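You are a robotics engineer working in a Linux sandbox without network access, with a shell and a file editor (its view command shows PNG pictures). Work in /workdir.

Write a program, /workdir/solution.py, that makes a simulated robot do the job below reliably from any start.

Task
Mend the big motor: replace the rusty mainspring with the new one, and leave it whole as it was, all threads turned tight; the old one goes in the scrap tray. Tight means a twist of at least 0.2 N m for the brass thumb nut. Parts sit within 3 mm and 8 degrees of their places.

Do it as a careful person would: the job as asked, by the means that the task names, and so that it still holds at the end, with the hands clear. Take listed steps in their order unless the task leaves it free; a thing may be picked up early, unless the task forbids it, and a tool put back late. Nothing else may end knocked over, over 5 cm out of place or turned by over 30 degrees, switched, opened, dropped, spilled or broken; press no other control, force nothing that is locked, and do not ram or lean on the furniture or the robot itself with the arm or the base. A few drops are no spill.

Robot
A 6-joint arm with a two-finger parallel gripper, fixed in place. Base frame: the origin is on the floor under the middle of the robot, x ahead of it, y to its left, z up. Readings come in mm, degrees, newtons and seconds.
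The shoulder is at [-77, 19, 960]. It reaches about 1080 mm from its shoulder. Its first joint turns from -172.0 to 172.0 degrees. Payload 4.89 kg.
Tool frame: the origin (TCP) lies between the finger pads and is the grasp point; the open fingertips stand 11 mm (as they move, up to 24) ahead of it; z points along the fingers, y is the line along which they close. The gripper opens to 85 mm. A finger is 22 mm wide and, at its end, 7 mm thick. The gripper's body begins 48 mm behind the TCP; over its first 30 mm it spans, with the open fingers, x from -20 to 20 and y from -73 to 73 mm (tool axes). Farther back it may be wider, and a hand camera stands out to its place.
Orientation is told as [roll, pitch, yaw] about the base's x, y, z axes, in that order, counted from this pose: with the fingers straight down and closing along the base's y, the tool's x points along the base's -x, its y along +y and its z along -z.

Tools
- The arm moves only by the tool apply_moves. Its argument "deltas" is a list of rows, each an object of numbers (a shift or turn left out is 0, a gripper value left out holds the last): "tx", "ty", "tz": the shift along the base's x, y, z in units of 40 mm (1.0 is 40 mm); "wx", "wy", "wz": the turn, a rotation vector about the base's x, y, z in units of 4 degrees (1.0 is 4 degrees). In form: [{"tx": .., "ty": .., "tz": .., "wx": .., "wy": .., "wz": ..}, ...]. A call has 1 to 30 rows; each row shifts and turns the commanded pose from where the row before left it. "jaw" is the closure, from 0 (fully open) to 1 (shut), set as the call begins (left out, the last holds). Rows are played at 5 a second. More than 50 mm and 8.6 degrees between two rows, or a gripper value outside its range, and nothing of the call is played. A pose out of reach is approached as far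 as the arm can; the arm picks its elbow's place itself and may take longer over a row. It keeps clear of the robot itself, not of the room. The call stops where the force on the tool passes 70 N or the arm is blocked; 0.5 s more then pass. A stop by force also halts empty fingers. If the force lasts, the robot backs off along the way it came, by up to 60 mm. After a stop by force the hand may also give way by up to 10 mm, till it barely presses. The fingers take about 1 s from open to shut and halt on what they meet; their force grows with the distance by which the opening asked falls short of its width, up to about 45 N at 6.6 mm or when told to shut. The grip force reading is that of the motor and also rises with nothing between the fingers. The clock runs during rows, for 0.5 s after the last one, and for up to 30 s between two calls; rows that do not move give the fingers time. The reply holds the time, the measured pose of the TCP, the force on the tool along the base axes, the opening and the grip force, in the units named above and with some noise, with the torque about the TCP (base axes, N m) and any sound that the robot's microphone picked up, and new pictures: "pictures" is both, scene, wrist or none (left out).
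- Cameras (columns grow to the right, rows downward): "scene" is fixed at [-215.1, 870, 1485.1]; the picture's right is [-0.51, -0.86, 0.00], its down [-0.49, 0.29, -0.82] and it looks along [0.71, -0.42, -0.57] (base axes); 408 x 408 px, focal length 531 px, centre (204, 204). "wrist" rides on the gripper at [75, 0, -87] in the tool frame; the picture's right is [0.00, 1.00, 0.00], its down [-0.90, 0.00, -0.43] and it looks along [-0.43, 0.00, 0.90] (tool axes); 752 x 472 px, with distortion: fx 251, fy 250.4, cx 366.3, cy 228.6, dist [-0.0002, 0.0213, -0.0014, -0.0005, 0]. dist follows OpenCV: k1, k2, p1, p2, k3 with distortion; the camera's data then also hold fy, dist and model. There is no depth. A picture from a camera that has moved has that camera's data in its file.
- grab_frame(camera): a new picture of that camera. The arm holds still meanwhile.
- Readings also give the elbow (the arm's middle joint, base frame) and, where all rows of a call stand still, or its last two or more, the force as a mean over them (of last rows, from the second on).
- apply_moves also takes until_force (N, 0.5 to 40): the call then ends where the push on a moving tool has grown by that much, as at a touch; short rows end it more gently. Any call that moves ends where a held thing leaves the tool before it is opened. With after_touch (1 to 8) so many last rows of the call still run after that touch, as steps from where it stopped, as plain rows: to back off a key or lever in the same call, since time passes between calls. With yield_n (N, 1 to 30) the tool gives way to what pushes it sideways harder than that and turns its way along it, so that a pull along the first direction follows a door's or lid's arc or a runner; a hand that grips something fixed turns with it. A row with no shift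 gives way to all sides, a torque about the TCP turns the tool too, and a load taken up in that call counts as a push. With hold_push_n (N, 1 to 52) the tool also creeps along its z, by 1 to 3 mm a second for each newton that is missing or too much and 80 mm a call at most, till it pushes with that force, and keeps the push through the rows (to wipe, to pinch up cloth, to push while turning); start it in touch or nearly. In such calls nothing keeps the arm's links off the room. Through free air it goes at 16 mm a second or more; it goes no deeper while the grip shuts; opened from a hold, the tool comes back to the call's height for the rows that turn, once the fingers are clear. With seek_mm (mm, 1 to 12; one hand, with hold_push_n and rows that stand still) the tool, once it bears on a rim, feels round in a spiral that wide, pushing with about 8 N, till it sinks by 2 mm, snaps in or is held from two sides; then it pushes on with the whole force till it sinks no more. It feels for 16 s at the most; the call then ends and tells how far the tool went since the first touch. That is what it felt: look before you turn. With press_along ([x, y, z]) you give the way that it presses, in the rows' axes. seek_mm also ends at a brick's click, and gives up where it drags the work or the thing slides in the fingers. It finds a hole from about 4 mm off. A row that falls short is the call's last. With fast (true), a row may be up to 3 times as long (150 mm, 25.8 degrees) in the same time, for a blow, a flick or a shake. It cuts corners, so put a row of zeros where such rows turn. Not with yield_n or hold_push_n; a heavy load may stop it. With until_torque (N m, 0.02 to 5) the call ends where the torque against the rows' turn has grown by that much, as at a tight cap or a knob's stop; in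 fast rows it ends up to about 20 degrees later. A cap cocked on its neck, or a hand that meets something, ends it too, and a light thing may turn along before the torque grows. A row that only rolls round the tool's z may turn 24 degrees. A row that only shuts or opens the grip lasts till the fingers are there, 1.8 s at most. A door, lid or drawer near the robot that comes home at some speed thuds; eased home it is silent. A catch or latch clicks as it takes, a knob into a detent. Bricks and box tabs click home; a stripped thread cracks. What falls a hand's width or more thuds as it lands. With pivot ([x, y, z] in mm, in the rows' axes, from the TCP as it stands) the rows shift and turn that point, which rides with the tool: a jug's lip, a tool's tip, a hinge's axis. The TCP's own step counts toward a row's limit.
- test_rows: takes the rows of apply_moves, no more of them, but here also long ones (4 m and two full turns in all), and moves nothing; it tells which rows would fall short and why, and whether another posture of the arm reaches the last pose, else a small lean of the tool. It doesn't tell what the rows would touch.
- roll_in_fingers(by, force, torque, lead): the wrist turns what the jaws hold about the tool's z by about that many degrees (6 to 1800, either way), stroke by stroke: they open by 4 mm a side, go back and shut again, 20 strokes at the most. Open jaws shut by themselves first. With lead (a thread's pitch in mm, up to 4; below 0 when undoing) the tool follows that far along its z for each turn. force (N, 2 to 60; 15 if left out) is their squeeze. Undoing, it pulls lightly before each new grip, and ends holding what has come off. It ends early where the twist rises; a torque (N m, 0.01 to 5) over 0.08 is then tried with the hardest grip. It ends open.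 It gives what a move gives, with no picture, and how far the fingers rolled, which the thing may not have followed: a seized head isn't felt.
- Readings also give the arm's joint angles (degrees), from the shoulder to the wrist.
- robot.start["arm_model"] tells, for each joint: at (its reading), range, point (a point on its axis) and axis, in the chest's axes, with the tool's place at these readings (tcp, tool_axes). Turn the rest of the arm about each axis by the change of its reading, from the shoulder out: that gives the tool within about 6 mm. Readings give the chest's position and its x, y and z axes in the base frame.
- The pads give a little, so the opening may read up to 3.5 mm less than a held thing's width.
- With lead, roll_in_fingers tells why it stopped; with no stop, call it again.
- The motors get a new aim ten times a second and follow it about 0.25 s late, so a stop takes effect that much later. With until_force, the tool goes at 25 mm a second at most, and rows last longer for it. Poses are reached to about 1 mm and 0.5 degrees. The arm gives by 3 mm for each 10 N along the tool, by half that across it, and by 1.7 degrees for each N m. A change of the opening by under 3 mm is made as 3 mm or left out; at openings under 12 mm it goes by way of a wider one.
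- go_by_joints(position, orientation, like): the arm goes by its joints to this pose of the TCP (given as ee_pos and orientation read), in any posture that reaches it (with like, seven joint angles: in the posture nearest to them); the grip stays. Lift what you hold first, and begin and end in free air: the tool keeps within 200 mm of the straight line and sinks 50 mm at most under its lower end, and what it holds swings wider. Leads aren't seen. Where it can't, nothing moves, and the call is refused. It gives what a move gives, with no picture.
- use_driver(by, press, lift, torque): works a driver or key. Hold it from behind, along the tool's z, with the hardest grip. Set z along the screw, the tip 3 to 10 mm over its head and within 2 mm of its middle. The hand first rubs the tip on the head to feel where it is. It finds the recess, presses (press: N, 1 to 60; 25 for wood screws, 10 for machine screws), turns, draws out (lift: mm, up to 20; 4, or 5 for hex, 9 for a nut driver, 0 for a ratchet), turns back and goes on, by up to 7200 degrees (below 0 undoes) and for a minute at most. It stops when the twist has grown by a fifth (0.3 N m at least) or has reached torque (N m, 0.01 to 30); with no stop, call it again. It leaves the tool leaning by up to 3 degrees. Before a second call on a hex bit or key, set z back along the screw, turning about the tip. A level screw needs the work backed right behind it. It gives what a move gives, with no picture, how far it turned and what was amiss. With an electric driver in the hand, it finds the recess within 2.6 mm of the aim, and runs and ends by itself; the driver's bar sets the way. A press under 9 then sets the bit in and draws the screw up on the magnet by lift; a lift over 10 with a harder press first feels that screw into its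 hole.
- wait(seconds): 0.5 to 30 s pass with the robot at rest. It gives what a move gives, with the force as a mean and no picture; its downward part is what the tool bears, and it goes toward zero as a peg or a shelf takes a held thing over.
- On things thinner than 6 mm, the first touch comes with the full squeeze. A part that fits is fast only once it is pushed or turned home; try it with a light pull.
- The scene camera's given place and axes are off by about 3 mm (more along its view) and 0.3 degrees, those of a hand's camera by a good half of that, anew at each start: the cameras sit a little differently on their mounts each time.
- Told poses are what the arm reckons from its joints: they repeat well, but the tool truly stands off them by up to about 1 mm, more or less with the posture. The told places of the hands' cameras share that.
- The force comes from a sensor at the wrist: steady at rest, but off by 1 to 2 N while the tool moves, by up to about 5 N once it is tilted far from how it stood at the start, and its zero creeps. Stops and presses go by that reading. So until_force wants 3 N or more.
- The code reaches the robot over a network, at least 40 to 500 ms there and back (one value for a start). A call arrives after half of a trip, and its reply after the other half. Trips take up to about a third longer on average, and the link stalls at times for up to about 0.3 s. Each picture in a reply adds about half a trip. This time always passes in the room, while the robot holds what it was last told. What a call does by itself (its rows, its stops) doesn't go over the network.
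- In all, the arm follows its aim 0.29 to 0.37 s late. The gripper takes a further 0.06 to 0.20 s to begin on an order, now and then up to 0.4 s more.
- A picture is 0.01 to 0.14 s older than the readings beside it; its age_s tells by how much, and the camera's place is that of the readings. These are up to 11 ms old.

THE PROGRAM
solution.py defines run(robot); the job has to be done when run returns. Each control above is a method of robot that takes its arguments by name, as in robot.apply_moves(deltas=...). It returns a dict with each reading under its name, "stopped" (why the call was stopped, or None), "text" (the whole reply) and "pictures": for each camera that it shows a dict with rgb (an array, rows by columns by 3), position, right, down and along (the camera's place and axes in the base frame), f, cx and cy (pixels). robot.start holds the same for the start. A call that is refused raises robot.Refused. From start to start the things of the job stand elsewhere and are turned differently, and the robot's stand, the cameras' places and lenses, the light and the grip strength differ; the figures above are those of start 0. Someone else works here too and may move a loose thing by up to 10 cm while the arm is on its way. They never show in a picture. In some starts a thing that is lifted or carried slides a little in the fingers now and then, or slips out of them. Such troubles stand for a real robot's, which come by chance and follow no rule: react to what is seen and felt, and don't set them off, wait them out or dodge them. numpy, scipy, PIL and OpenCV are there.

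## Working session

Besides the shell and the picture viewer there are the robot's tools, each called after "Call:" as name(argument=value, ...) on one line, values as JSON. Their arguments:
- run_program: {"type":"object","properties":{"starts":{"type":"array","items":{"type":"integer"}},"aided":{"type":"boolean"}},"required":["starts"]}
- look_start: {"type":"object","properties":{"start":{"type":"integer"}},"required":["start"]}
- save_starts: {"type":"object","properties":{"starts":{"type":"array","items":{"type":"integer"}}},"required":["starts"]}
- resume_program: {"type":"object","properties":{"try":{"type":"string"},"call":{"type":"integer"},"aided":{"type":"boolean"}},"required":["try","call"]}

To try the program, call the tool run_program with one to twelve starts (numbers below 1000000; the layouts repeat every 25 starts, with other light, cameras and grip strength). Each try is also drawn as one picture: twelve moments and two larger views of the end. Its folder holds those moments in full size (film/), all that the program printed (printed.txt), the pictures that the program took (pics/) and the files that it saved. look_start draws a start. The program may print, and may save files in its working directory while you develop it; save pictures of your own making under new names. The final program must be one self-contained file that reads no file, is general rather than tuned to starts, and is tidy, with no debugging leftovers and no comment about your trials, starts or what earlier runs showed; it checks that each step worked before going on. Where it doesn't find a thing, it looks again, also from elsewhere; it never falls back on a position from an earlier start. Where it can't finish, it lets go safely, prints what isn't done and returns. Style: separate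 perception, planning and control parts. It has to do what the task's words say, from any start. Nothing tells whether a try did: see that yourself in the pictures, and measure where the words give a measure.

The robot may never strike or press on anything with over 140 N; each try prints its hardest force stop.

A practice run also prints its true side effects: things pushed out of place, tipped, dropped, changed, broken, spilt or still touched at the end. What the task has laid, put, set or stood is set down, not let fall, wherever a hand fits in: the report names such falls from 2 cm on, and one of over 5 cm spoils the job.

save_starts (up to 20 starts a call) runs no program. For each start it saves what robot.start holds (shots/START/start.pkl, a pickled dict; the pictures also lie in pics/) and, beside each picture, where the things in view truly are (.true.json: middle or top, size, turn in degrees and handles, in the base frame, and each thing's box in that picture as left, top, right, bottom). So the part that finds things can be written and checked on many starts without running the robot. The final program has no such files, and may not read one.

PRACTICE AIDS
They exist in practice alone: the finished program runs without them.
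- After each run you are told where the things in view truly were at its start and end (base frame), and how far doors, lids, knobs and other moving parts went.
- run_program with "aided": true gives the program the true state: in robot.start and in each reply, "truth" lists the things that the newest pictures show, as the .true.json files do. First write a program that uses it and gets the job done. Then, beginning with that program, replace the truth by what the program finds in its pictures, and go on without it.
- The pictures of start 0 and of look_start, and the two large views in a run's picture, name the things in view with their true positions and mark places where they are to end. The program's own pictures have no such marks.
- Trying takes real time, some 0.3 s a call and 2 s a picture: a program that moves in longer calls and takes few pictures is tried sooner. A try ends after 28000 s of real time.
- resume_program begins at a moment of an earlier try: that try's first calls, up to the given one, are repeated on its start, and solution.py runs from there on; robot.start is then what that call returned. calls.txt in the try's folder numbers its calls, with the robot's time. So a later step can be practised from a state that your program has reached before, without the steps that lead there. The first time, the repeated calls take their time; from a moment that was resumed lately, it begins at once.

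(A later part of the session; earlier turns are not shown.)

View /workdir/pics/all_scene.png

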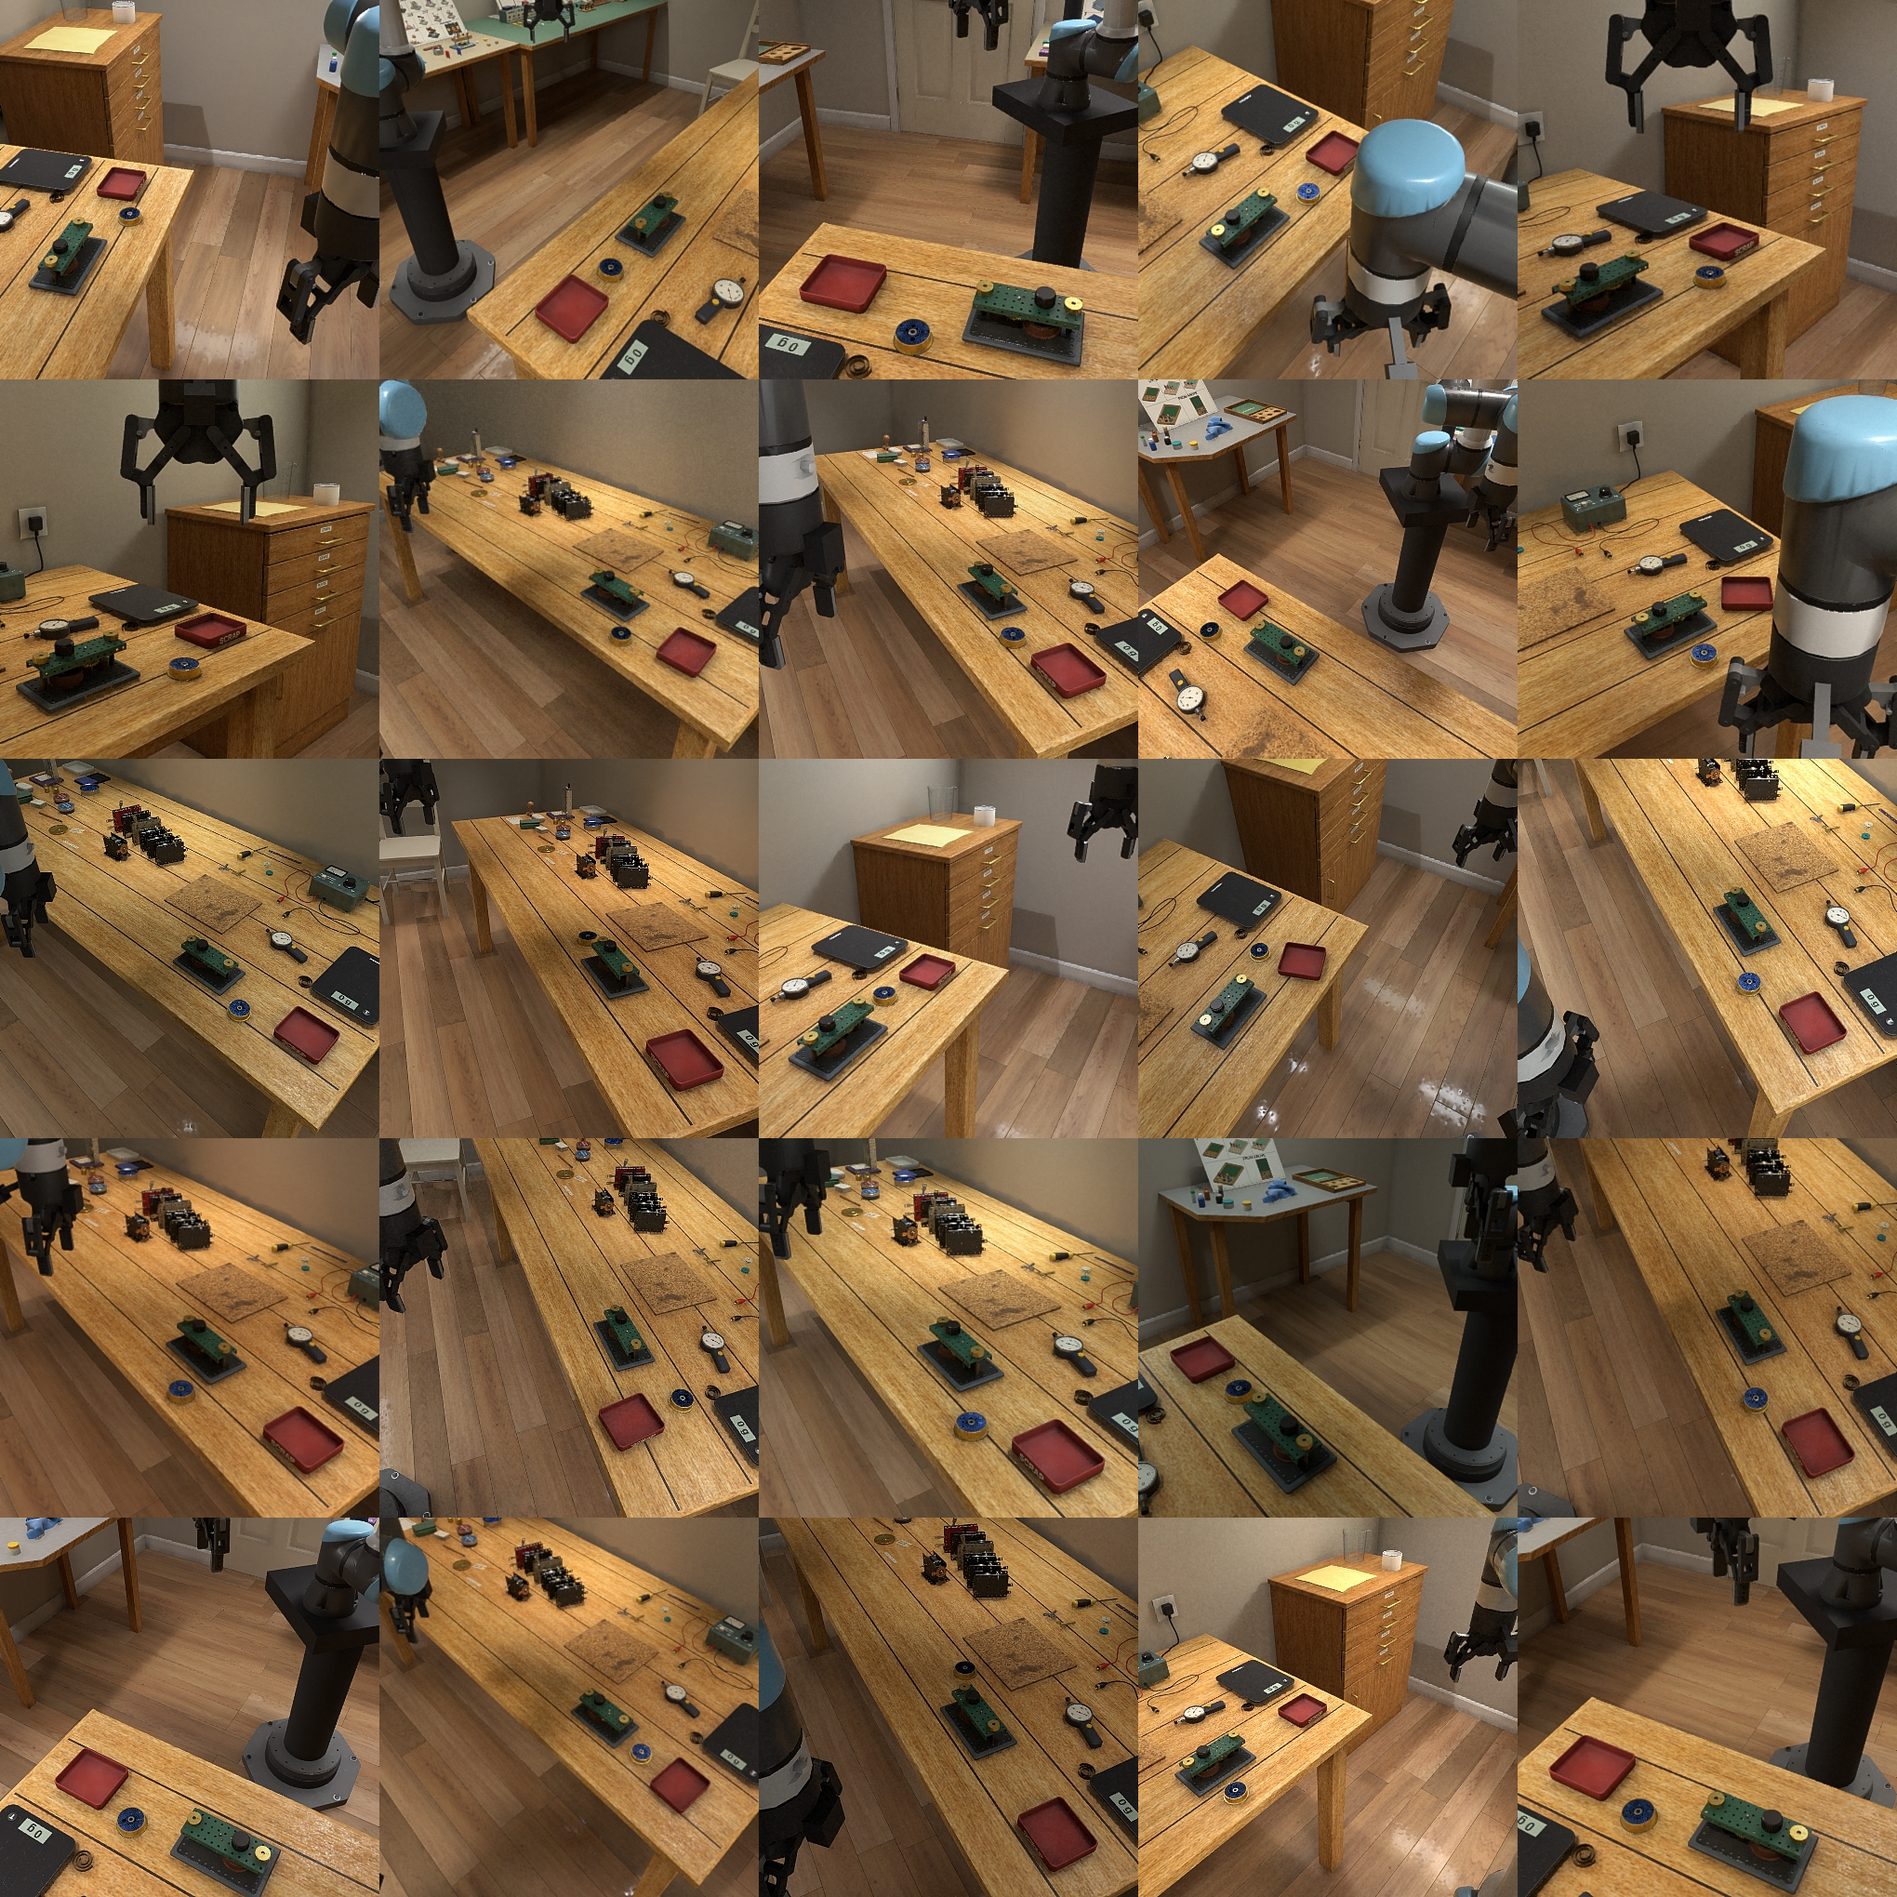

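```bash
cd /workdir
cat > solution.py <<'E'
import numpy as np, pickle
from scipy.spatial.transform import Rotation as Rot
R0=np.diag([-1.,1,-1])
def rot(o): return Rot.from_euler('xyz',o,degrees=True).as_matrix()@R0
class Arm:
    def __init__(s,robot):
        s.r=robot; s.last=robot.start
        s.p=np.array(s.last['ee_pos']); s.R=rot(s.last['orientation'])
    def go(s,p,R,step=40,**kw):
        p=np.array(p,float); d=p-s.p; w=Rot.from_matrix(R@s.R.T).as_rotvec(degrees=True)
        n=int(max(1,np.ceil(np.linalg.norm(d)/step),np.ceil(np.linalg.norm(w)/8)))
        row=dict(zip(('tx','ty','tz','wx','wy','wz'),map(float,np.r_[d/40,w/4]/n)))
        rows=[row]*n+[{},{}]
        while len(rows)>30:
            s.r.apply_moves(deltas=rows[:25]); rows=rows[25:]
        s.last=s.r.apply_moves(deltas=rows,**kw)
        s.p=p; s.R=R
        print(np.round(p,1),s.last['ee_pos'],s.last['orientation'],s.last['joint angles'],s.last['stopped'],s.last['force'],s.last['t'])
        return s.last
def run(robot):
    a=Arm(robot)
    T={t['name']:t for t in robot.start['truth']}
    c=np.array(T['green top plate']['centre'])
    u=np.array([1,-1,0])/2**.5; v=np.array([1,1,0])/2**.5; z=np.array([0,0,1.])
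    def tilt(yaw,t): return rot([0,0,yaw])@Rot.from_euler('y',t,degrees=True).as_matrix()
    out=[]
    def shot(p,R):
        r=a.go(p,R,pictures='wrist'); out.append(r)
    shot(c+z*230-v*60,rot([0,0,45]))
    print(a.last['text'])
    shot(c+z*70-v*20,rot([0,0,45]))
    shot(c+z*48-u*24,rot([0,0,45]))
    shot(c+z*60-v*80,tilt(45,-20))
    shot(c+z*20-v*70,tilt(45,-35))
    shot(c+z*90,rot([0,0,45]))
    shot(c+z*60,rot([0,0,-45]))
    shot(c+z*60,rot([0,0,45]))
    shot(c+z*60,rot([0,0,135]))
    shot(c+z*60,rot([0,0,200]))
    pickle.dump(out,open('out.pkl','wb'))
E
```

```text
(no output)
```

Call:
run_program(starts=[0], aided=true)

```text
start 0: the program ran to its end; ended at 28 s after 10 calls; force stops 0; side effects: none; picture: runs/004_start0/film.png
truly, at the start (base frame, mm): new mainspring middle [653.0, 514.0, 769.0], turned -103.0 degrees; green top plate middle [576.0, 689.0, 812.0], turned -45.0 degrees; brass thumb nut middle [531.0, 734.0, 824.0], turned -45.0 degrees; brass thumb nut middle [621.0, 645.0, 824.0], turned -45.0 degrees; black winding knob middle [559.0, 706.0, 832.0], turned -45.0 degrees; rusty mainspring middle [559.0, 706.0, 785.0], turned -45.0 degrees; scrap tray top [785.0, 474.0, 764.0], turned -45.0 degrees
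truly, at the end (base frame, mm): new mainspring middle [653.0, 514.0, 769.0], turned -103.0 degrees; ratchet wheel middle [559.0, 706.0, 804.0], turned -45.0 degrees; brass train wheel middle [585.0, 681.0, 795.0], turned -45.0 degrees; green top plate middle [576.0, 689.0, 812.0], turned -45.0 degrees; brass thumb nut middle [531.0, 734.0, 824.0], turned -45.0 degrees; brass thumb nut middle [621.0, 645.0, 824.0], turned -45.0 degrees; black winding knob middle [559.0, 706.0, 832.0], turned -45.0 degrees; rusty mainspring middle [559.0, 706.0, 785.0], turned -45.0 degrees; scrap tray top [785.0, 474.0, 764.0], turned -45.0 degrees; big clockwork motor middle [576.0, 689.0, 798.0], turned -45.0 degrees; hand tachometer middle [799.0, 763.0, 772.0], turned 123.0 degrees; cork work board middle [605.0, 979.0, 764.0], turned -44.0 degrees; scrap tray middle [785.0, 474.0, 772.0], turned -45.0 degrees; kitchen scale middle [958.0, 626.0, 769.0], turned -45.0 degrees
truly, parts that move: zero button slides from 0 (shut) to 3 (open) mm: -0 at the start, -0 to -0 on the way, -0 at the end; tachometer spindle turns from 0 (shut) to 360 (open) degrees: -0 at the start, -0 to -0 on the way, -0 at the end; tachometer pointer turns from 0 (shut) to 270 (open) degrees: 0 at the start, 0 to 0 on the way, 0 at the end; kitchen scale tare button slides from 0 (shut) to 2 (open) mm: -0 at the start, -0 to -0 on the way, -0 at the end
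[ 533.6  646.6 1042. ] [533.6, 646.9, 1042.7] [0.0, -0.1, 45.0] [44.2, 44.6, 0.0, 42.2, 86.9, 90.0, -0.8] None [0.5, -0.5, 0.4] 3.9
t: 3.9
ee_pos: [533.6, 646.9, 1042.7]
orientation: [0.0, -0.1, 45.0]
force: [0.5, -0.5, 0.4]
mean force: [0.44, -0.11, -0.07]
moment: [0.05, 0.06, 0.0]
gripper_width: 85.3
grasp_force: 0.1
joint angles: [44.2, 44.6, 0.0, 42.2, 86.9, 90.0, -0.8]
elbow: [269.0, 213.1, 1262.9]
joints allow a turn about the tool's z of: [170.0, -170.0]
chest position: [0.1, -0.0, 960.0]
chest axes: [[1.0, 0.0, 0.0], [0.0, 1.0, 0.0], [0.0, 0.0, 1.0]]
[561.9 674.9 882. ] [562.0, 675.5, 882.1] [0.0, -0.1, 44.9] [44.2, 54.7, 0.0, 47.3, 102.1, 90.0, -0.7] None [-0.2, -0.6, -0.1] 6.2
[559. 706. 860.] [559.0, 706.9, 860.1] [0.0, -0.1, 45.0] [45.9, 60.1, 0.0, 40.1, 100.3, 90.0, 0.9] None [0.4, 0.0, -0.2] 7.7
[519.4 632.4 872. ] [519.7, 633.1, 872.0] [0.3, -20.0, 44.9] [44.0, 39.6, 0.0, 85.0, 144.5, 89.4, -0.9] None [0.2, -0.4, -0.4] 9.6
[526.5 639.5 832. ] [526.9, 639.8, 832.3] [0.3, -34.9, 44.9] [43.9, 44.3, 0.0, 93.6, 172.8, 89.1, -0.8] None [0.2, -0.3, 0.6] 11.3
[576. 689. 902.] [576.6, 689.6, 902.1] [0.0, -0.3, 45.0] [44.2, 58.0, 0.0, 38.1, 96.4, 90.0, -0.7] None [-0.2, -0.4, -0.5] 13.6
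[576. 689. 872.] [576.1, 689.6, 872.3] [0.0, 0.0, -44.9] [44.2, 59.0, 0.0, 40.4, 99.4, 90.0, 89.1] None [0.6, -0.2, -0.3] 17.3
[576. 689. 872.] [576.2, 689.7, 872.5] [0.1, 0.1, 44.9] [44.2, 59.1, 0.0, 40.2, 99.2, 89.9, -0.7] None [0.4, -0.2, 0.0] 20.9
[576. 689. 872.] [576.3, 689.7, 872.4] [0.2, -0.3, 135.1] [44.2, 59.1, 0.0, 40.2, 99.1, 89.7, -91.0] None [0.0, -0.3, -0.5] 24.6
[576. 689. 872.] [576.3, 689.8, 872.2] [-0.1, -0.2, -159.9] [44.2, 59.1, 0.0, 40.2, 99.1, 89.8, -155.9] None [0.5, -0.1, -0.6] 27.7
```

```bash
cd /workdir; ls -R runs/004_start0 | head -70; cat runs/004_start0/calls.txt | cut -c1-200 | head -5
```

```text
runs/004_start0:
calls.txt
film
film.png
out.pkl
pics
printed.txt
solution.py

runs/004_start0/film:
00_0s.png
01_0s.png
02_6s.png
03_6s.png
04_11s.png
05_11s.png
06_17s.png
07_17s.png
08_25s.png
09_25s.png
10_28s.png
11_28s.png

runs/004_start0/pics:
000_scene.json
000_scene.png
000_wrist.json
000_wrist.png
001_wrist.json
001_wrist.png
002_wrist.json
002_wrist.png
004_wrist.json
004_wrist.png
005_wrist.json
005_wrist.png
006_wrist.json
006_wrist.png
008_wrist.json
008_wrist.png
009_wrist.json
009_wrist.png
011_wrist.json
011_wrist.png
012_wrist.json
012_wrist.png
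014_wrist.json
014_wrist.png
1 3.9 s apply_moves
2 6.2 s apply_moves
3 7.7 s apply_moves
4 9.6 s apply_moves
5 11.3 s apply_moves
```

View /workdir/runs/004_start0/pics/001_wrist.png

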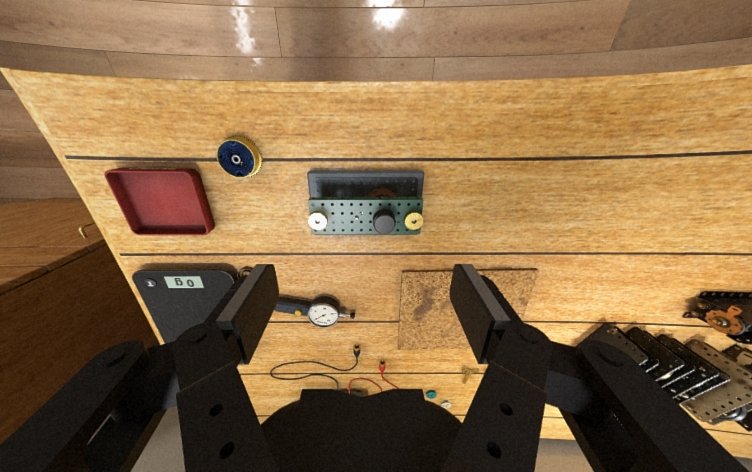

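```bash
cd /workdir; cat > crop.py <<'E'
import sys
from PIL import Image
# crop.py out scale cols l t r b files...
out=sys.argv[1]; sc=float(sys.argv[2]); cols=int(sys.argv[3]); box=tuple(map(int,sys.argv[4:8])); fs=sys.argv[8:]
w,h=int((box[2]-box[0])*sc),int((box[3]-box[1])*sc)
W=Image.new('RGB',(w*min(cols,len(fs)),h*((len(fs)+cols-1)//cols)))
for i,f in enumerate(fs):
    W.paste(Image.open(f).convert('RGB').crop(box).resize((w,h),Image.BICUBIC),((i%cols)*w,(i//cols)*h))
W.save(out)
E
P=runs/004_start0/pics; python3 crop.py pics/a.png 2 2 170 100 570 400 $P/002_wrist.png $P/004_wrist.png $P/005_wrist.png $P/006_wrist.png $P/009_wrist.png $P/014_wrist.png
```

```text
(no output)
```

View /workdir/pics/a.png

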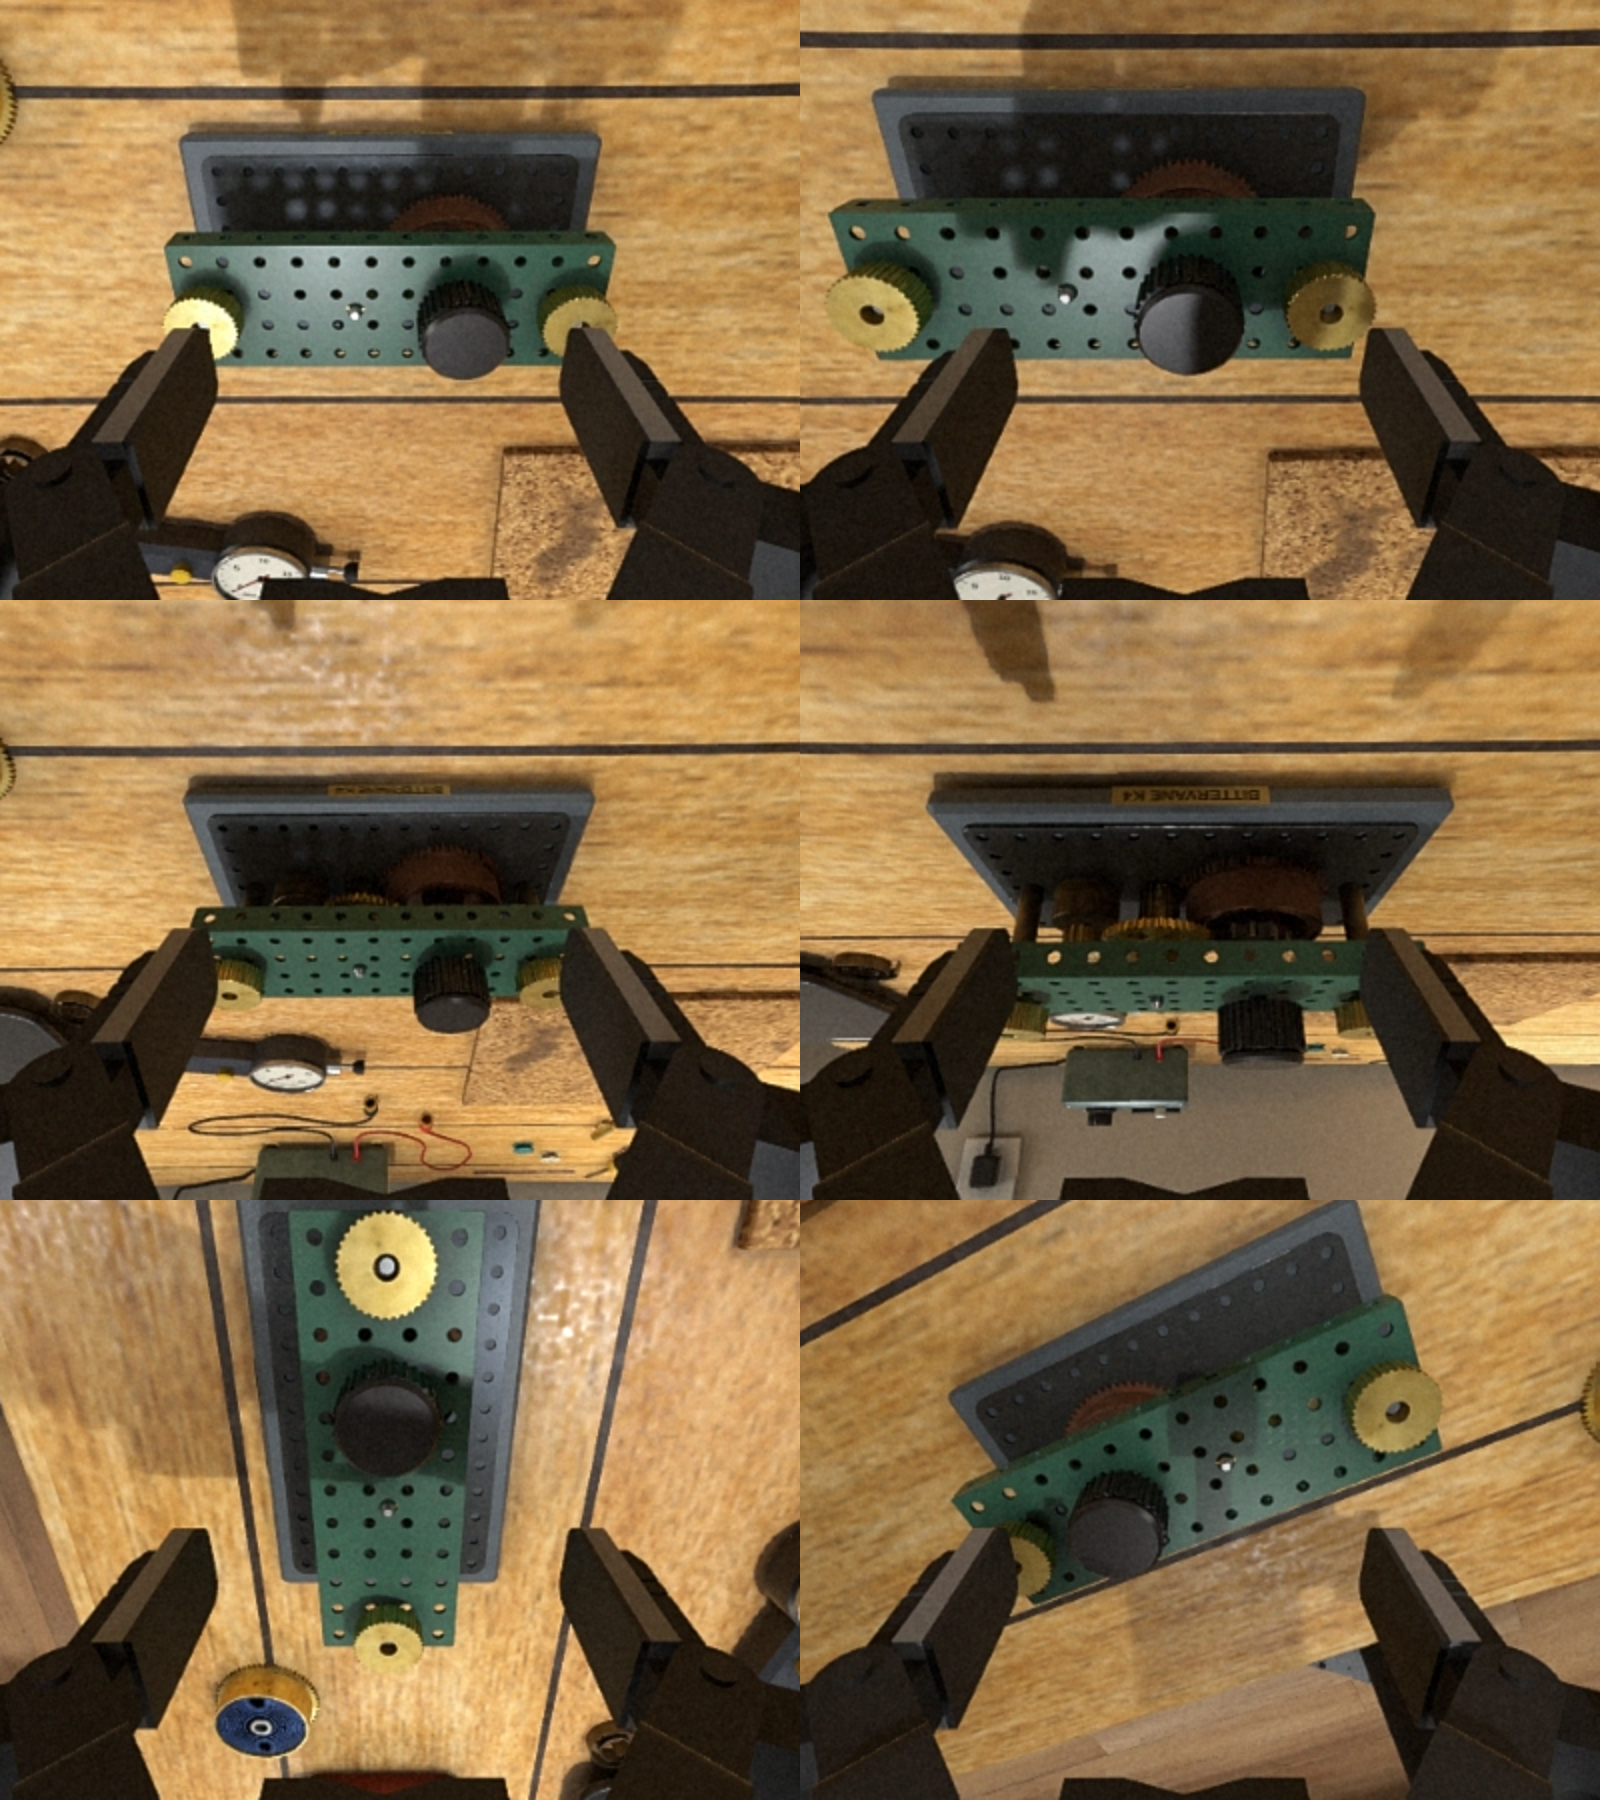

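```bash
cd /workdir; cat > lib0.py <<'E'
import numpy as np, pickle
from scipy.spatial.transform import Rotation as Rot
R0=np.diag([-1.,1,-1])
Z=np.array([0,0,1.]); U=np.array([1,-1,0])/2**.5; V=np.array([1,1,0])/2**.5
def rot(o): return Rot.from_euler('xyz',o,degrees=True).as_matrix()@R0
def down(yaw): return rot([0,0,yaw])
def tip(w): 
    s=-0.096+w/2/57.15
    return 11+57.15*(np.sqrt(1-s*s)-0.7627)
def jaw(w): return float(np.clip(1-w/85.,0,1))
def row(d=(0,0,0),w=(0,0,0)): return dict(zip(('tx','ty','tz','wx','wy','wz'),map(float,np.r_[np.array(d)/40,np.array(w)/4])))
class Arm:
    def __init__(s,robot):
        s.r=robot; s.last=robot.start; s.log=[]
    @property
    def p(s): return np.array(s.last['ee_pos'])
    @property
    def R(s): return rot(s.last['orientation'])
    def show(s,tag,quiet=False):
        l=s.last; s.log.append((tag,l))
        extra=[x for x in l['text'].split('\n') if x.split(':')[0] not in ('t','ee_pos','orientation','force','mean force','moment','gripper_width','grasp_force','joint angles','elbow','chest position','chest axes',"joints allow a turn about the tool's z of")]
        if not quiet or extra: print(tag,l['t'],l['ee_pos'],l['orientation'],'F',l.get('mean force',l['force']),'M',l['moment'],'w',l['gripper_width'],l['grasp_force'],extra or '')
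        return l
    def call(s,name,tag='',quiet=False,**kw):
        s.last=getattr(s.r,name)(**kw); return s.show(tag or name,quiet)
    def rel(s,d,w=(0,0,0),step=40,tail=1,tag='rel',quiet=False,**kw):
        d=np.array(d,float); w=np.array(w,float)
        n=int(max(1,np.ceil(np.linalg.norm(d)/step),np.ceil(np.linalg.norm(w)/8)))
        rows=[row(d/n,w/n)]*n+[{}]*tail
        while len(rows)>30:
            s.r.apply_moves(deltas=rows[:25]); rows=rows[25:]
        return s.call('apply_moves',tag,quiet,deltas=rows,**kw)
    def go(s,p,R=None,tag='go',quiet=True,**kw):
        w=(0,0,0) if R is None else Rot.from_matrix(R@s.R.T).as_rotvec(degrees=True)
        return s.rel(np.array(p,float)-s.p,w,tag=tag,quiet=quiet,**kw)
    def go2(s,p,R=None,**kw):
        s.go(p,R); return s.go(p,R,**kw)
    def grip(s,w,**kw): return s.call('apply_moves','grip %.0f'%w,deltas=[{},{},{}],jaw=jaw(w),**kw)
    def shot(s,tag='shot'): return s.rel((0,0,0),tail=0,tag=tag,quiet=True,pictures='wrist')
    def save(s): pickle.dump(s.log,open('out.pkl','wb'))
E
cat > exp.py <<'E'
def run(robot):
    a=Arm(robot)
    c=np.array([576.2,689.4,0])
    a.go(c-V*110+Z*950,down(45))
    for w in (85,57,25,0):
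        a.grip(w); a.go(c-V*110+Z*(760+tip(w)+6),down(45))
        a.rel(-Z*12,step=1,until_force=4,tag='touch')
        a.call('wait',seconds=0.5)
        print('   tip',a.p[2]-760,tip(w))
        a.rel(Z*20,quiet=True)
    a.go(c-V*110+Z*900,down(45),jaw=jaw(45))
    k=c-U*24
    a.go(k+Z*890,down(135))
    a.go2(k+Z*(824+tip(30)),down(135),quiet=False,pictures='wrist')
    a.grip(0,pictures='wrist')
    for i in range(8):
        a.rel(Z*2,tail=2,tag='pull')
        if a.last['force'][2]<-25: break
    a.shot()
    a.save()
E
cat lib0.py exp.py > solution.py
```

```text
(no output)
```

Call:
run_program(starts=[0], aided=true)

```text
start 0: the program ran to its end; ended at 59 s after 35 calls; force stops 0; side effects: k4 knob is still touched; picture: runs/005_start0/film.png
truly, at the start (base frame, mm): new mainspring middle [653.0, 514.0, 769.0], turned -103.0 degrees; green top plate middle [576.0, 689.0, 812.0], turned -45.0 degrees; brass thumb nut middle [531.0, 734.0, 824.0], turned -45.0 degrees; brass thumb nut middle [621.0, 645.0, 824.0], turned -45.0 degrees; black winding knob middle [559.0, 706.0, 832.0], turned -45.0 degrees; rusty mainspring middle [559.0, 706.0, 785.0], turned -45.0 degrees; scrap tray top [785.0, 474.0, 764.0], turned -45.0 degrees
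truly, at the end (base frame, mm): new mainspring middle [653.0, 514.0, 769.0], turned -103.0 degrees; ratchet wheel middle [559.0, 706.0, 804.0], turned -45.0 degrees; brass train wheel middle [585.0, 681.0, 795.0], turned -45.0 degrees; green top plate middle [576.0, 689.0, 812.0], turned -45.0 degrees; brass thumb nut middle [531.0, 734.0, 824.0], turned -45.0 degrees; brass thumb nut middle [621.0, 645.0, 824.0], turned -45.0 degrees; black winding knob middle [560.0, 707.0, 847.0], turned -45.0 degrees; rusty mainspring middle [559.0, 706.0, 785.0], turned -45.0 degrees; scrap tray top [785.0, 474.0, 764.0], turned -45.0 degrees; big clockwork motor middle [576.0, 689.0, 798.0], turned -45.0 degrees; tachometer spindle middle [756.0, 830.0, 770.0], turned to -0.0 degrees (shut 0.0, open 360.0); tachometer pointer middle [790.0, 784.0, 781.0], turned to 0.0 degrees (shut 0.0, open 270.0); hand tachometer middle [799.0, 763.0, 772.0], turned 123.0 degrees; cork work board middle [605.0, 979.0, 764.0], turned -44.0 degrees; scrap tray middle [785.0, 474.0, 772.0], turned -45.0 degrees; kitchen scale middle [958.0, 626.0, 769.0], turned -45.0 degrees
truly, parts that move: tachometer spindle turns from 0 (shut) to 360 (open) degrees: -0 at the start, -0 to -0 on the way, -0 at the end; tachometer pointer turns from 0 (shut) to 270 (open) degrees: 0 at the start, 0 to 0 on the way, 0 at the end
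611.8, 778.7] [0.0, 0.0, 44.9] F [0.2, -0.4, 1.2] M [0.03, 0.04, 0.0] w 57.1 0.0 ["stopped in row 9: the force on the tool changed by as much as was asked; the commanded pose now lies on the row's line, as far along as the tool got"]
wait 19.2 [498.5, 611.8, 778.7] [-0.1, 0.0, 44.9] F [0.41, -0.3, 1.27] M [0.05, 0.06, -0.01] w 57.1 0.0 
   tip 18.700000000000045 19.723230200565467
grip 25 22.4 [498.6, 611.8, 798.2] [0.0, 0.0, 45.4] F [0.15, -0.23, -0.65] M [0.03, 0.01, -0.01] w 25.2 0.0 
touch 26.5 [498.6, 611.8, 783.2] [0.0, 0.1, 44.9] F [-0.3, 0.0, 0.4] M [-0.01, -0.04, 0.02] w 25.2 0.0 ["stopped in row 11: the force on the tool changed by as much as was asked; the commanded pose now lies on the row's line, as far along as the tool got"]
wait 27.7 [498.6, 611.9, 783.2] [0.0, 0.0, 44.9] F [0.02, -0.31, 0.18] M [0.06, 0.0, 0.01] w 25.2 0.0 
   tip 23.200000000000045 24.129698447230055
grip 0 30.7 [498.4, 611.5, 803.2] [0.0, 0.0, 44.9] F [0.15, -0.09, -0.55] M [0.01, 0.06, 0.0] w 0.0 32.4 
touch 34.7 [498.6, 611.4, 783.1] [0.0, 0.1, 44.9] F [-0.2, 0.0, 0.3] M [-0.02, -0.04, 0.02] w 0.0 32.9 ["stopped in row 10: the force on the tool changed by as much as was asked; the commanded pose now lies on the row's line, as far along as the tool got"]
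wait 35.9 [498.6, 611.5, 783.1] [0.0, 0.0, 44.9] F [-0.15, -0.21, 0.36] M [0.0, -0.05, 0.02] w 0.0 32.5 
   tip 23.100000000000023 24.297738235929142
go 44.6 [559.0, 706.3, 848.1] [-0.1, 0.0, 135.1] F [0.6, -0.2, 0.0] M [0.02, 0.08, 0.01] w 45.2 0.0 
grip 0 46.7 [559.0, 706.0, 848.1] [0.0, -0.1, 135.1] F [-1.41, -0.45, 0.28] M [-0.01, 0.08, 0.0] w 29.9 44.6 
pull 48.2 [559.0, 706.0, 848.1] [0.1, 0.0, 135.1] F [-1.83, -2.44, -2.26] M [-0.01, 0.04, 0.01] w 29.9 44.7 
pull 49.6 [559.6, 706.3, 851.9] [-0.1, 0.0, 135.1] F [-1.09, -1.92, -1.67] M [0.11, 0.04, 0.0] w 29.9 45.1 ['heard: pop']
pull 51.0 [559.5, 706.4, 854.0] [-0.1, 0.0, 135.1] F [-0.11, -0.27, -0.45] M [0.03, -0.02, -0.01] w 29.9 44.9 
pull 52.4 [559.7, 706.3, 855.9] [-0.1, 0.0, 135.1] F [0.19, -0.29, -0.24] M [0.04, 0.03, 0.0] w 29.9 45.0 
pull 53.8 [559.6, 706.2, 857.9] [-0.1, 0.0, 135.1] F [0.79, -0.33, -0.21] M [0.06, 0.09, 0.01] w 29.9 45.6 
pull 55.2 [559.4, 706.4, 859.5] [-0.2, 0.0, 135.1] F [0.21, -0.18, -0.58] M [0.03, 0.0, 0.01] w 29.9 44.7 
pull 56.6 [559.4, 706.3, 861.6] [-0.2, 0.0, 135.1] F [0.23, -0.31, -0.74] M [0.05, 0.04, 0.0] w 29.9 44.3 
pull 58.0 [559.4, 706.3, 863.6] [-0.2, 0.0, 135.1] F [0.08, -0.15, -0.49] M [0.0, -0.01, 0.0] w 29.9 44.6
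```

```bash
cd /workdir; sed -i 's/return 11+57.15/return 10+57.15/' lib0.py
python3 - <<'E'
s=open('lib0.py').read()
s=s.replace("if not quiet or extra:","extra=[x[:150].replace('the force on the tool changed by as much as was asked','TOUCH').split('; the commanded')[0] for x in extra]\n        if not quiet or extra:")
open('lib0.py','w').write(s)
E
cat > exp.py <<'E'
def run(robot):
    a=Arm(robot)
    c=np.array([576.2,689.4,0])
    k=c-U*24
    a.go(k+Z*900,down(135),jaw=jaw(45))
    a.go2(k+Z*(824+tip(30)),down(135))
    a.grip(0)
    a.rel(Z*16,step=2,tag='pull')
    a.rel(Z*20,pictures='wrist')
    def park(p,h,w,yaw=135):
        a.go([p[0],p[1],a.p[2]],down(yaw)); a.go([p[0],p[1],760+h+5],down(yaw))
        a.rel(-Z*12,step=1,until_force=3,tag='set')
        a.grip(w); a.rel(Z*60,pictures='wrist',quiet=True); a.go([p[0],p[1],890])
    park(c-U*140-V*90,2+tip(30),45)
    for i,sg in enumerate((-1,1)):
        n=c+U*63.5*sg
        a.go(n+Z*890,down(135),jaw=jaw(40))
        a.go2(n+Z*(820+tip(25)),down(135),pictures='wrist')
        a.grip(0)
        for j in range(4):
            r=a.call('roll_in_fingers',by=-720,lead=-1.0,force=30,torque=0.6)
            print(r['text'].split('\n')[0], [k for k in r.keys()][13:])
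            if r['grasp_force']>5: break
        a.shot()
        a.rel(Z*16,step=2,tag='pull')
        a.rel(Z*20,pictures='wrist')
        park(c-U*(200+60*i)-V*90,2+tip(25),40)
    a.go(c+Z*880-V*10,down(45),jaw=0,pictures='wrist')
    a.save()
E
cat lib0.py exp.py > solution.py
```

```text
(no output)
```

Call:
run_program(starts=[0], aided=true)

```text
start 0: the program ran to its end; ended at 474 s after 46 calls; force stops 0; side effects: none; picture: runs/006_start0/film.png
truly, at the start (base frame, mm): new mainspring middle [653.0, 514.0, 769.0], turned -103.0 degrees; green top plate middle [576.0, 689.0, 812.0], turned -45.0 degrees; brass thumb nut middle [531.0, 734.0, 824.0], turned -45.0 degrees; brass thumb nut middle [621.0, 645.0, 824.0], turned -45.0 degrees; black winding knob middle [559.0, 706.0, 832.0], turned -45.0 degrees; rusty mainspring middle [559.0, 706.0, 785.0], turned -45.0 degrees; scrap tray top [785.0, 474.0, 764.0], turned -45.0 degrees
truly, at the end (base frame, mm): new mainspring middle [653.0, 514.0, 769.0], turned -103.0 degrees; ratchet wheel middle [559.0, 706.0, 804.0], turned -45.0 degrees; brass train wheel middle [585.0, 681.0, 795.0], turned -45.0 degrees; green top plate middle [576.0, 689.0, 812.0], turned -45.0 degrees; brass thumb nut middle [371.0, 768.0, 766.0], turned 135.0 degrees; brass thumb nut middle [331.0, 810.0, 766.0], turned -45.0 degrees; black winding knob middle [413.0, 726.0, 769.0], turned -45.0 degrees; rusty mainspring middle [559.0, 706.0, 785.0], turned -45.0 degrees; scrap tray top [785.0, 474.0, 764.0], turned -45.0 degrees; big clockwork motor middle [576.0, 689.0, 798.0], turned -45.0 degrees; tachometer spindle middle [756.0, 830.0, 770.0], turned to -0.0 degrees (shut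 0.0, open 360.0); tachometer pointer middle [790.0, 784.0, 781.0], turned to 0.0 degrees (shut 0.0, open 270.0); hand tachometer middle [799.0, 763.0, 772.0], turned 123.0 degrees; zero button middle [810.0, 746.0, 783.0], slid to -0.0 (shut 0.0, open 3.0); broken mainspring middle [820.0, 639.0, 764.0], turned -45.0 degrees; cork work board middle [605.0, 979.0, 764.0], turned -44.0 degrees
truly, parts that move: tachometer spindle turns from 0 (shut) to 360 (open) degrees: -0 at the start, -0 to -0 on the way, -0 at the end; tachometer pointer turns from 0 (shut) to 270 (open) degrees: 0 at the start, 0 to 0 on the way, 0 at the end; zero button slides from 0 (shut) to 3 (open) mm: -0 at the start, -0 to -0 on the way, -0 at the end; smooth black clockwork motor winding square turns from 0 (shut) to -360 (open) degrees: 0 at the start, 0 to 0 on the way, 0 at the end

roll_in_fingers 158.0 [530.7, 734.9, 848.0] [1.3, -0.3, 135.6] F [-0.4, -0.25, 0.39] M [0.03, -0.1, -0.01] w 37.7 0.1 ['fingers rolled: -720.0', 'strokes: 5']
t: 158.0 ['chest axes', 'fingers rolled', 'strokes', 'truth', 'pictures']
roll_in_fingers 221.3 [530.8, 735.1, 849.6] [1.6, -0.4, 135.6] F [0.49, -0.35, -0.43] M [0.06, 0.11, 0.0] w 37.7 0.1 ['fingers rolled: -720.0', 'strokes: 5']
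t: 221.3 ['chest axes', 'fingers rolled', 'strokes', 'truth', 'pictures']
roll_in_fingers 240.3 [531.5, 734.7, 855.7] [0.5, -1.6, -164.4] F [0.2, -0.6, -0.5] M [0.08, 0.06, 0.0] w 24.8 44.7 ['fingers rolled: -240.0', 'strokes: 2', 'stopped: it has come off its thread and is still held']
t: 240.3 ['fingers rolled', 'strokes', 'truth', 'pictures']
pull 244.0 [531.8, 735.0, 871.6] [0.5, -1.6, -164.4] F [0.4, -0.7, -0.8] M [0.09, 0.06, -0.01] w 24.8 45.1 
rel 245.2 [531.6, 735.1, 891.2] [0.5, -1.6, -164.4] F [0.4, 0.1, -0.2] M [-0.04, 0.06, 0.01] w 24.8 44.4 
set 251.2 [371.0, 766.9, 786.8] [-0.1, -0.4, 134.9] F [0.9, -0.4, 0.4] M [0.07, 0.12, 0.02] w 24.8 45.2 ['stopped in row 5: TOUCH']
grip 40 253.1 [371.0, 766.9, 786.8] [-0.1, -0.4, 134.9] F [0.57, -0.43, 0.09] M [0.03, 0.12, 0.02] w 39.4 0.2 
grip 0 264.5 [621.0, 644.1, 843.7] [-0.2, 0.0, 135.0] F [-0.57, -0.92, 0.75] M [0.04, 0.13, 0.01] w 24.8 44.5 
roll_in_fingers 327.5 [620.5, 644.6, 846.8] [0.0, -0.5, 135.2] F [0.37, -0.35, -0.35] M [0.03, 0.08, 0.01] w 37.7 0.0 ['fingers rolled: -720.0', 'strokes: 5']
t: 327.5 ['chest axes', 'fingers rolled', 'strokes', 'truth', 'pictures']
roll_in_fingers 393.4 [619.9, 645.3, 849.4] [0.5, -0.4, 135.7] F [0.84, -0.53, -0.16] M [0.05, 0.07, 0.0] w 37.7 0.0 ['fingers rolled: -720.0', 'strokes: 5']
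t: 393.4 ['chest axes', 'fingers rolled', 'strokes', 'truth', 'pictures']
roll_in_fingers 455.2 [621.0, 645.3, 856.3] [1.4, -0.1, 135.9] F [0.5, -0.7, -0.9] M [0.08, 0.08, 0.01] w 24.8 45.3 ['fingers rolled: -720.0', 'strokes: 5', 'stopped: it has come off its thread and is still held']
t: 455.2 ['fingers rolled', 'strokes', 'truth', 'pictures']
pull 458.9 [620.6, 645.3, 872.5] [1.4, -0.1, 135.9] F [1.0, -0.4, -0.9] M [0.04, 0.16, -0.01] w 24.8 44.8 
rel 460.1 [620.4, 645.1, 892.1] [1.4, -0.1, 135.9] F [0.2, -0.2, -0.6] M [0.02, 0.03, 0.01] w 24.8 44.7 
set 466.2 [329.5, 809.9, 787.6] [-0.1, 0.2, 135.3] F [0.8, 0.0, 0.0] M [-0.03, 0.13, 0.02] w 24.8 44.7 ['stopped in row 4: TOUCH']
grip 40 467.9 [329.5, 809.8, 787.6] [-0.1, 0.2, 135.3] F [0.43, 0.07, 0.01] M [-0.06, 0.05, 0.02] w 39.4 0.0
```

```bash
cd /workdir; grep -v '^t:' runs/006_start0/printed.txt | head -9 | cut -c1-220; ls runs/006_start0/pics/*wrist.png | xargs -n1 basename | tr '\n' ' '; P=runs/006_start0/pics; python3 crop.py pics/a.png 1.5 3 200 120 540 400 $(ls $P/*wrist.png | sed -n '2p;3p;4p;5p;6p;13p')
```

```text
grip 0 8.9 [559.0, 706.0, 847.7] [0.1, 0.0, 135.0] F [-0.92, -1.25, 1.61] M [0.03, 0.02, -0.01] w 29.9 45.0 
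pull 11.4 [559.6, 706.6, 862.7] [0.0, 0.0, 134.9] F [0.1, -0.1, -0.5] M [0.02, 0.01, 0.0] w 29.9 45.1 ['heard: pop']
rel 12.7 [559.2, 706.3, 883.2] [0.0, 0.0, 134.9] F [0.1, -0.5, -0.5] M [0.04, 0.01, 0.01] w 29.9 44.5 
set 20.0 [412.8, 725.1, 785.6] [0.0, 0.0, 135.4] F [0.6, -0.4, 0.0] M [0.05, 0.07, 0.01] w 29.9 44.9 ['stopped in row 7: TOUCH']
grip 45 21.8 [412.8, 725.1, 785.6] [0.0, 0.0, 135.4] F [0.49, -0.17, 0.35] M [0.0, 0.04, 0.01] w 44.9 0.0 
grip 0 30.9 [531.2, 734.1, 843.6] [0.1, 0.0, 135.0] F [-0.69, -1.85, 0.1] M [0.0, 0.12, 0.01] w 24.8 44.5 
roll_in_fingers 93.9 [530.7, 734.7, 845.8] [0.5, -0.4, 135.0] F [0.77, -0.15, -0.05] M [0.0, 0.07, 0.0] w 37.7 0.0 ['fingers rolled: -720.0', 'strokes: 5']
roll_in_fingers 158.0 [530.7, 734.9, 848.0] [1.3, -0.3, 135.6] F [-0.4, -0.25, 0.39] M [0.03, -0.1, -0.01] w 37.7 0.1 ['fingers rolled: -720.0', 'strokes: 5']
roll_in_fingers 221.3 [530.8, 735.1, 849.6] [1.6, -0.4, 135.6] F [0.49, -0.35, -0.43] M [0.06, 0.11, 0.0] w 37.7 0.1 ['fingers rolled: -720.0', 'strokes: 5']
000_wrist.png 008_wrist.png 014_wrist.png 019_wrist.png 030_wrist.png 032_wrist.png 038_wrist.png 042_wrist.png 050_wrist.png 052_wrist.png 057_wrist.png 059_wrist.png 
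```

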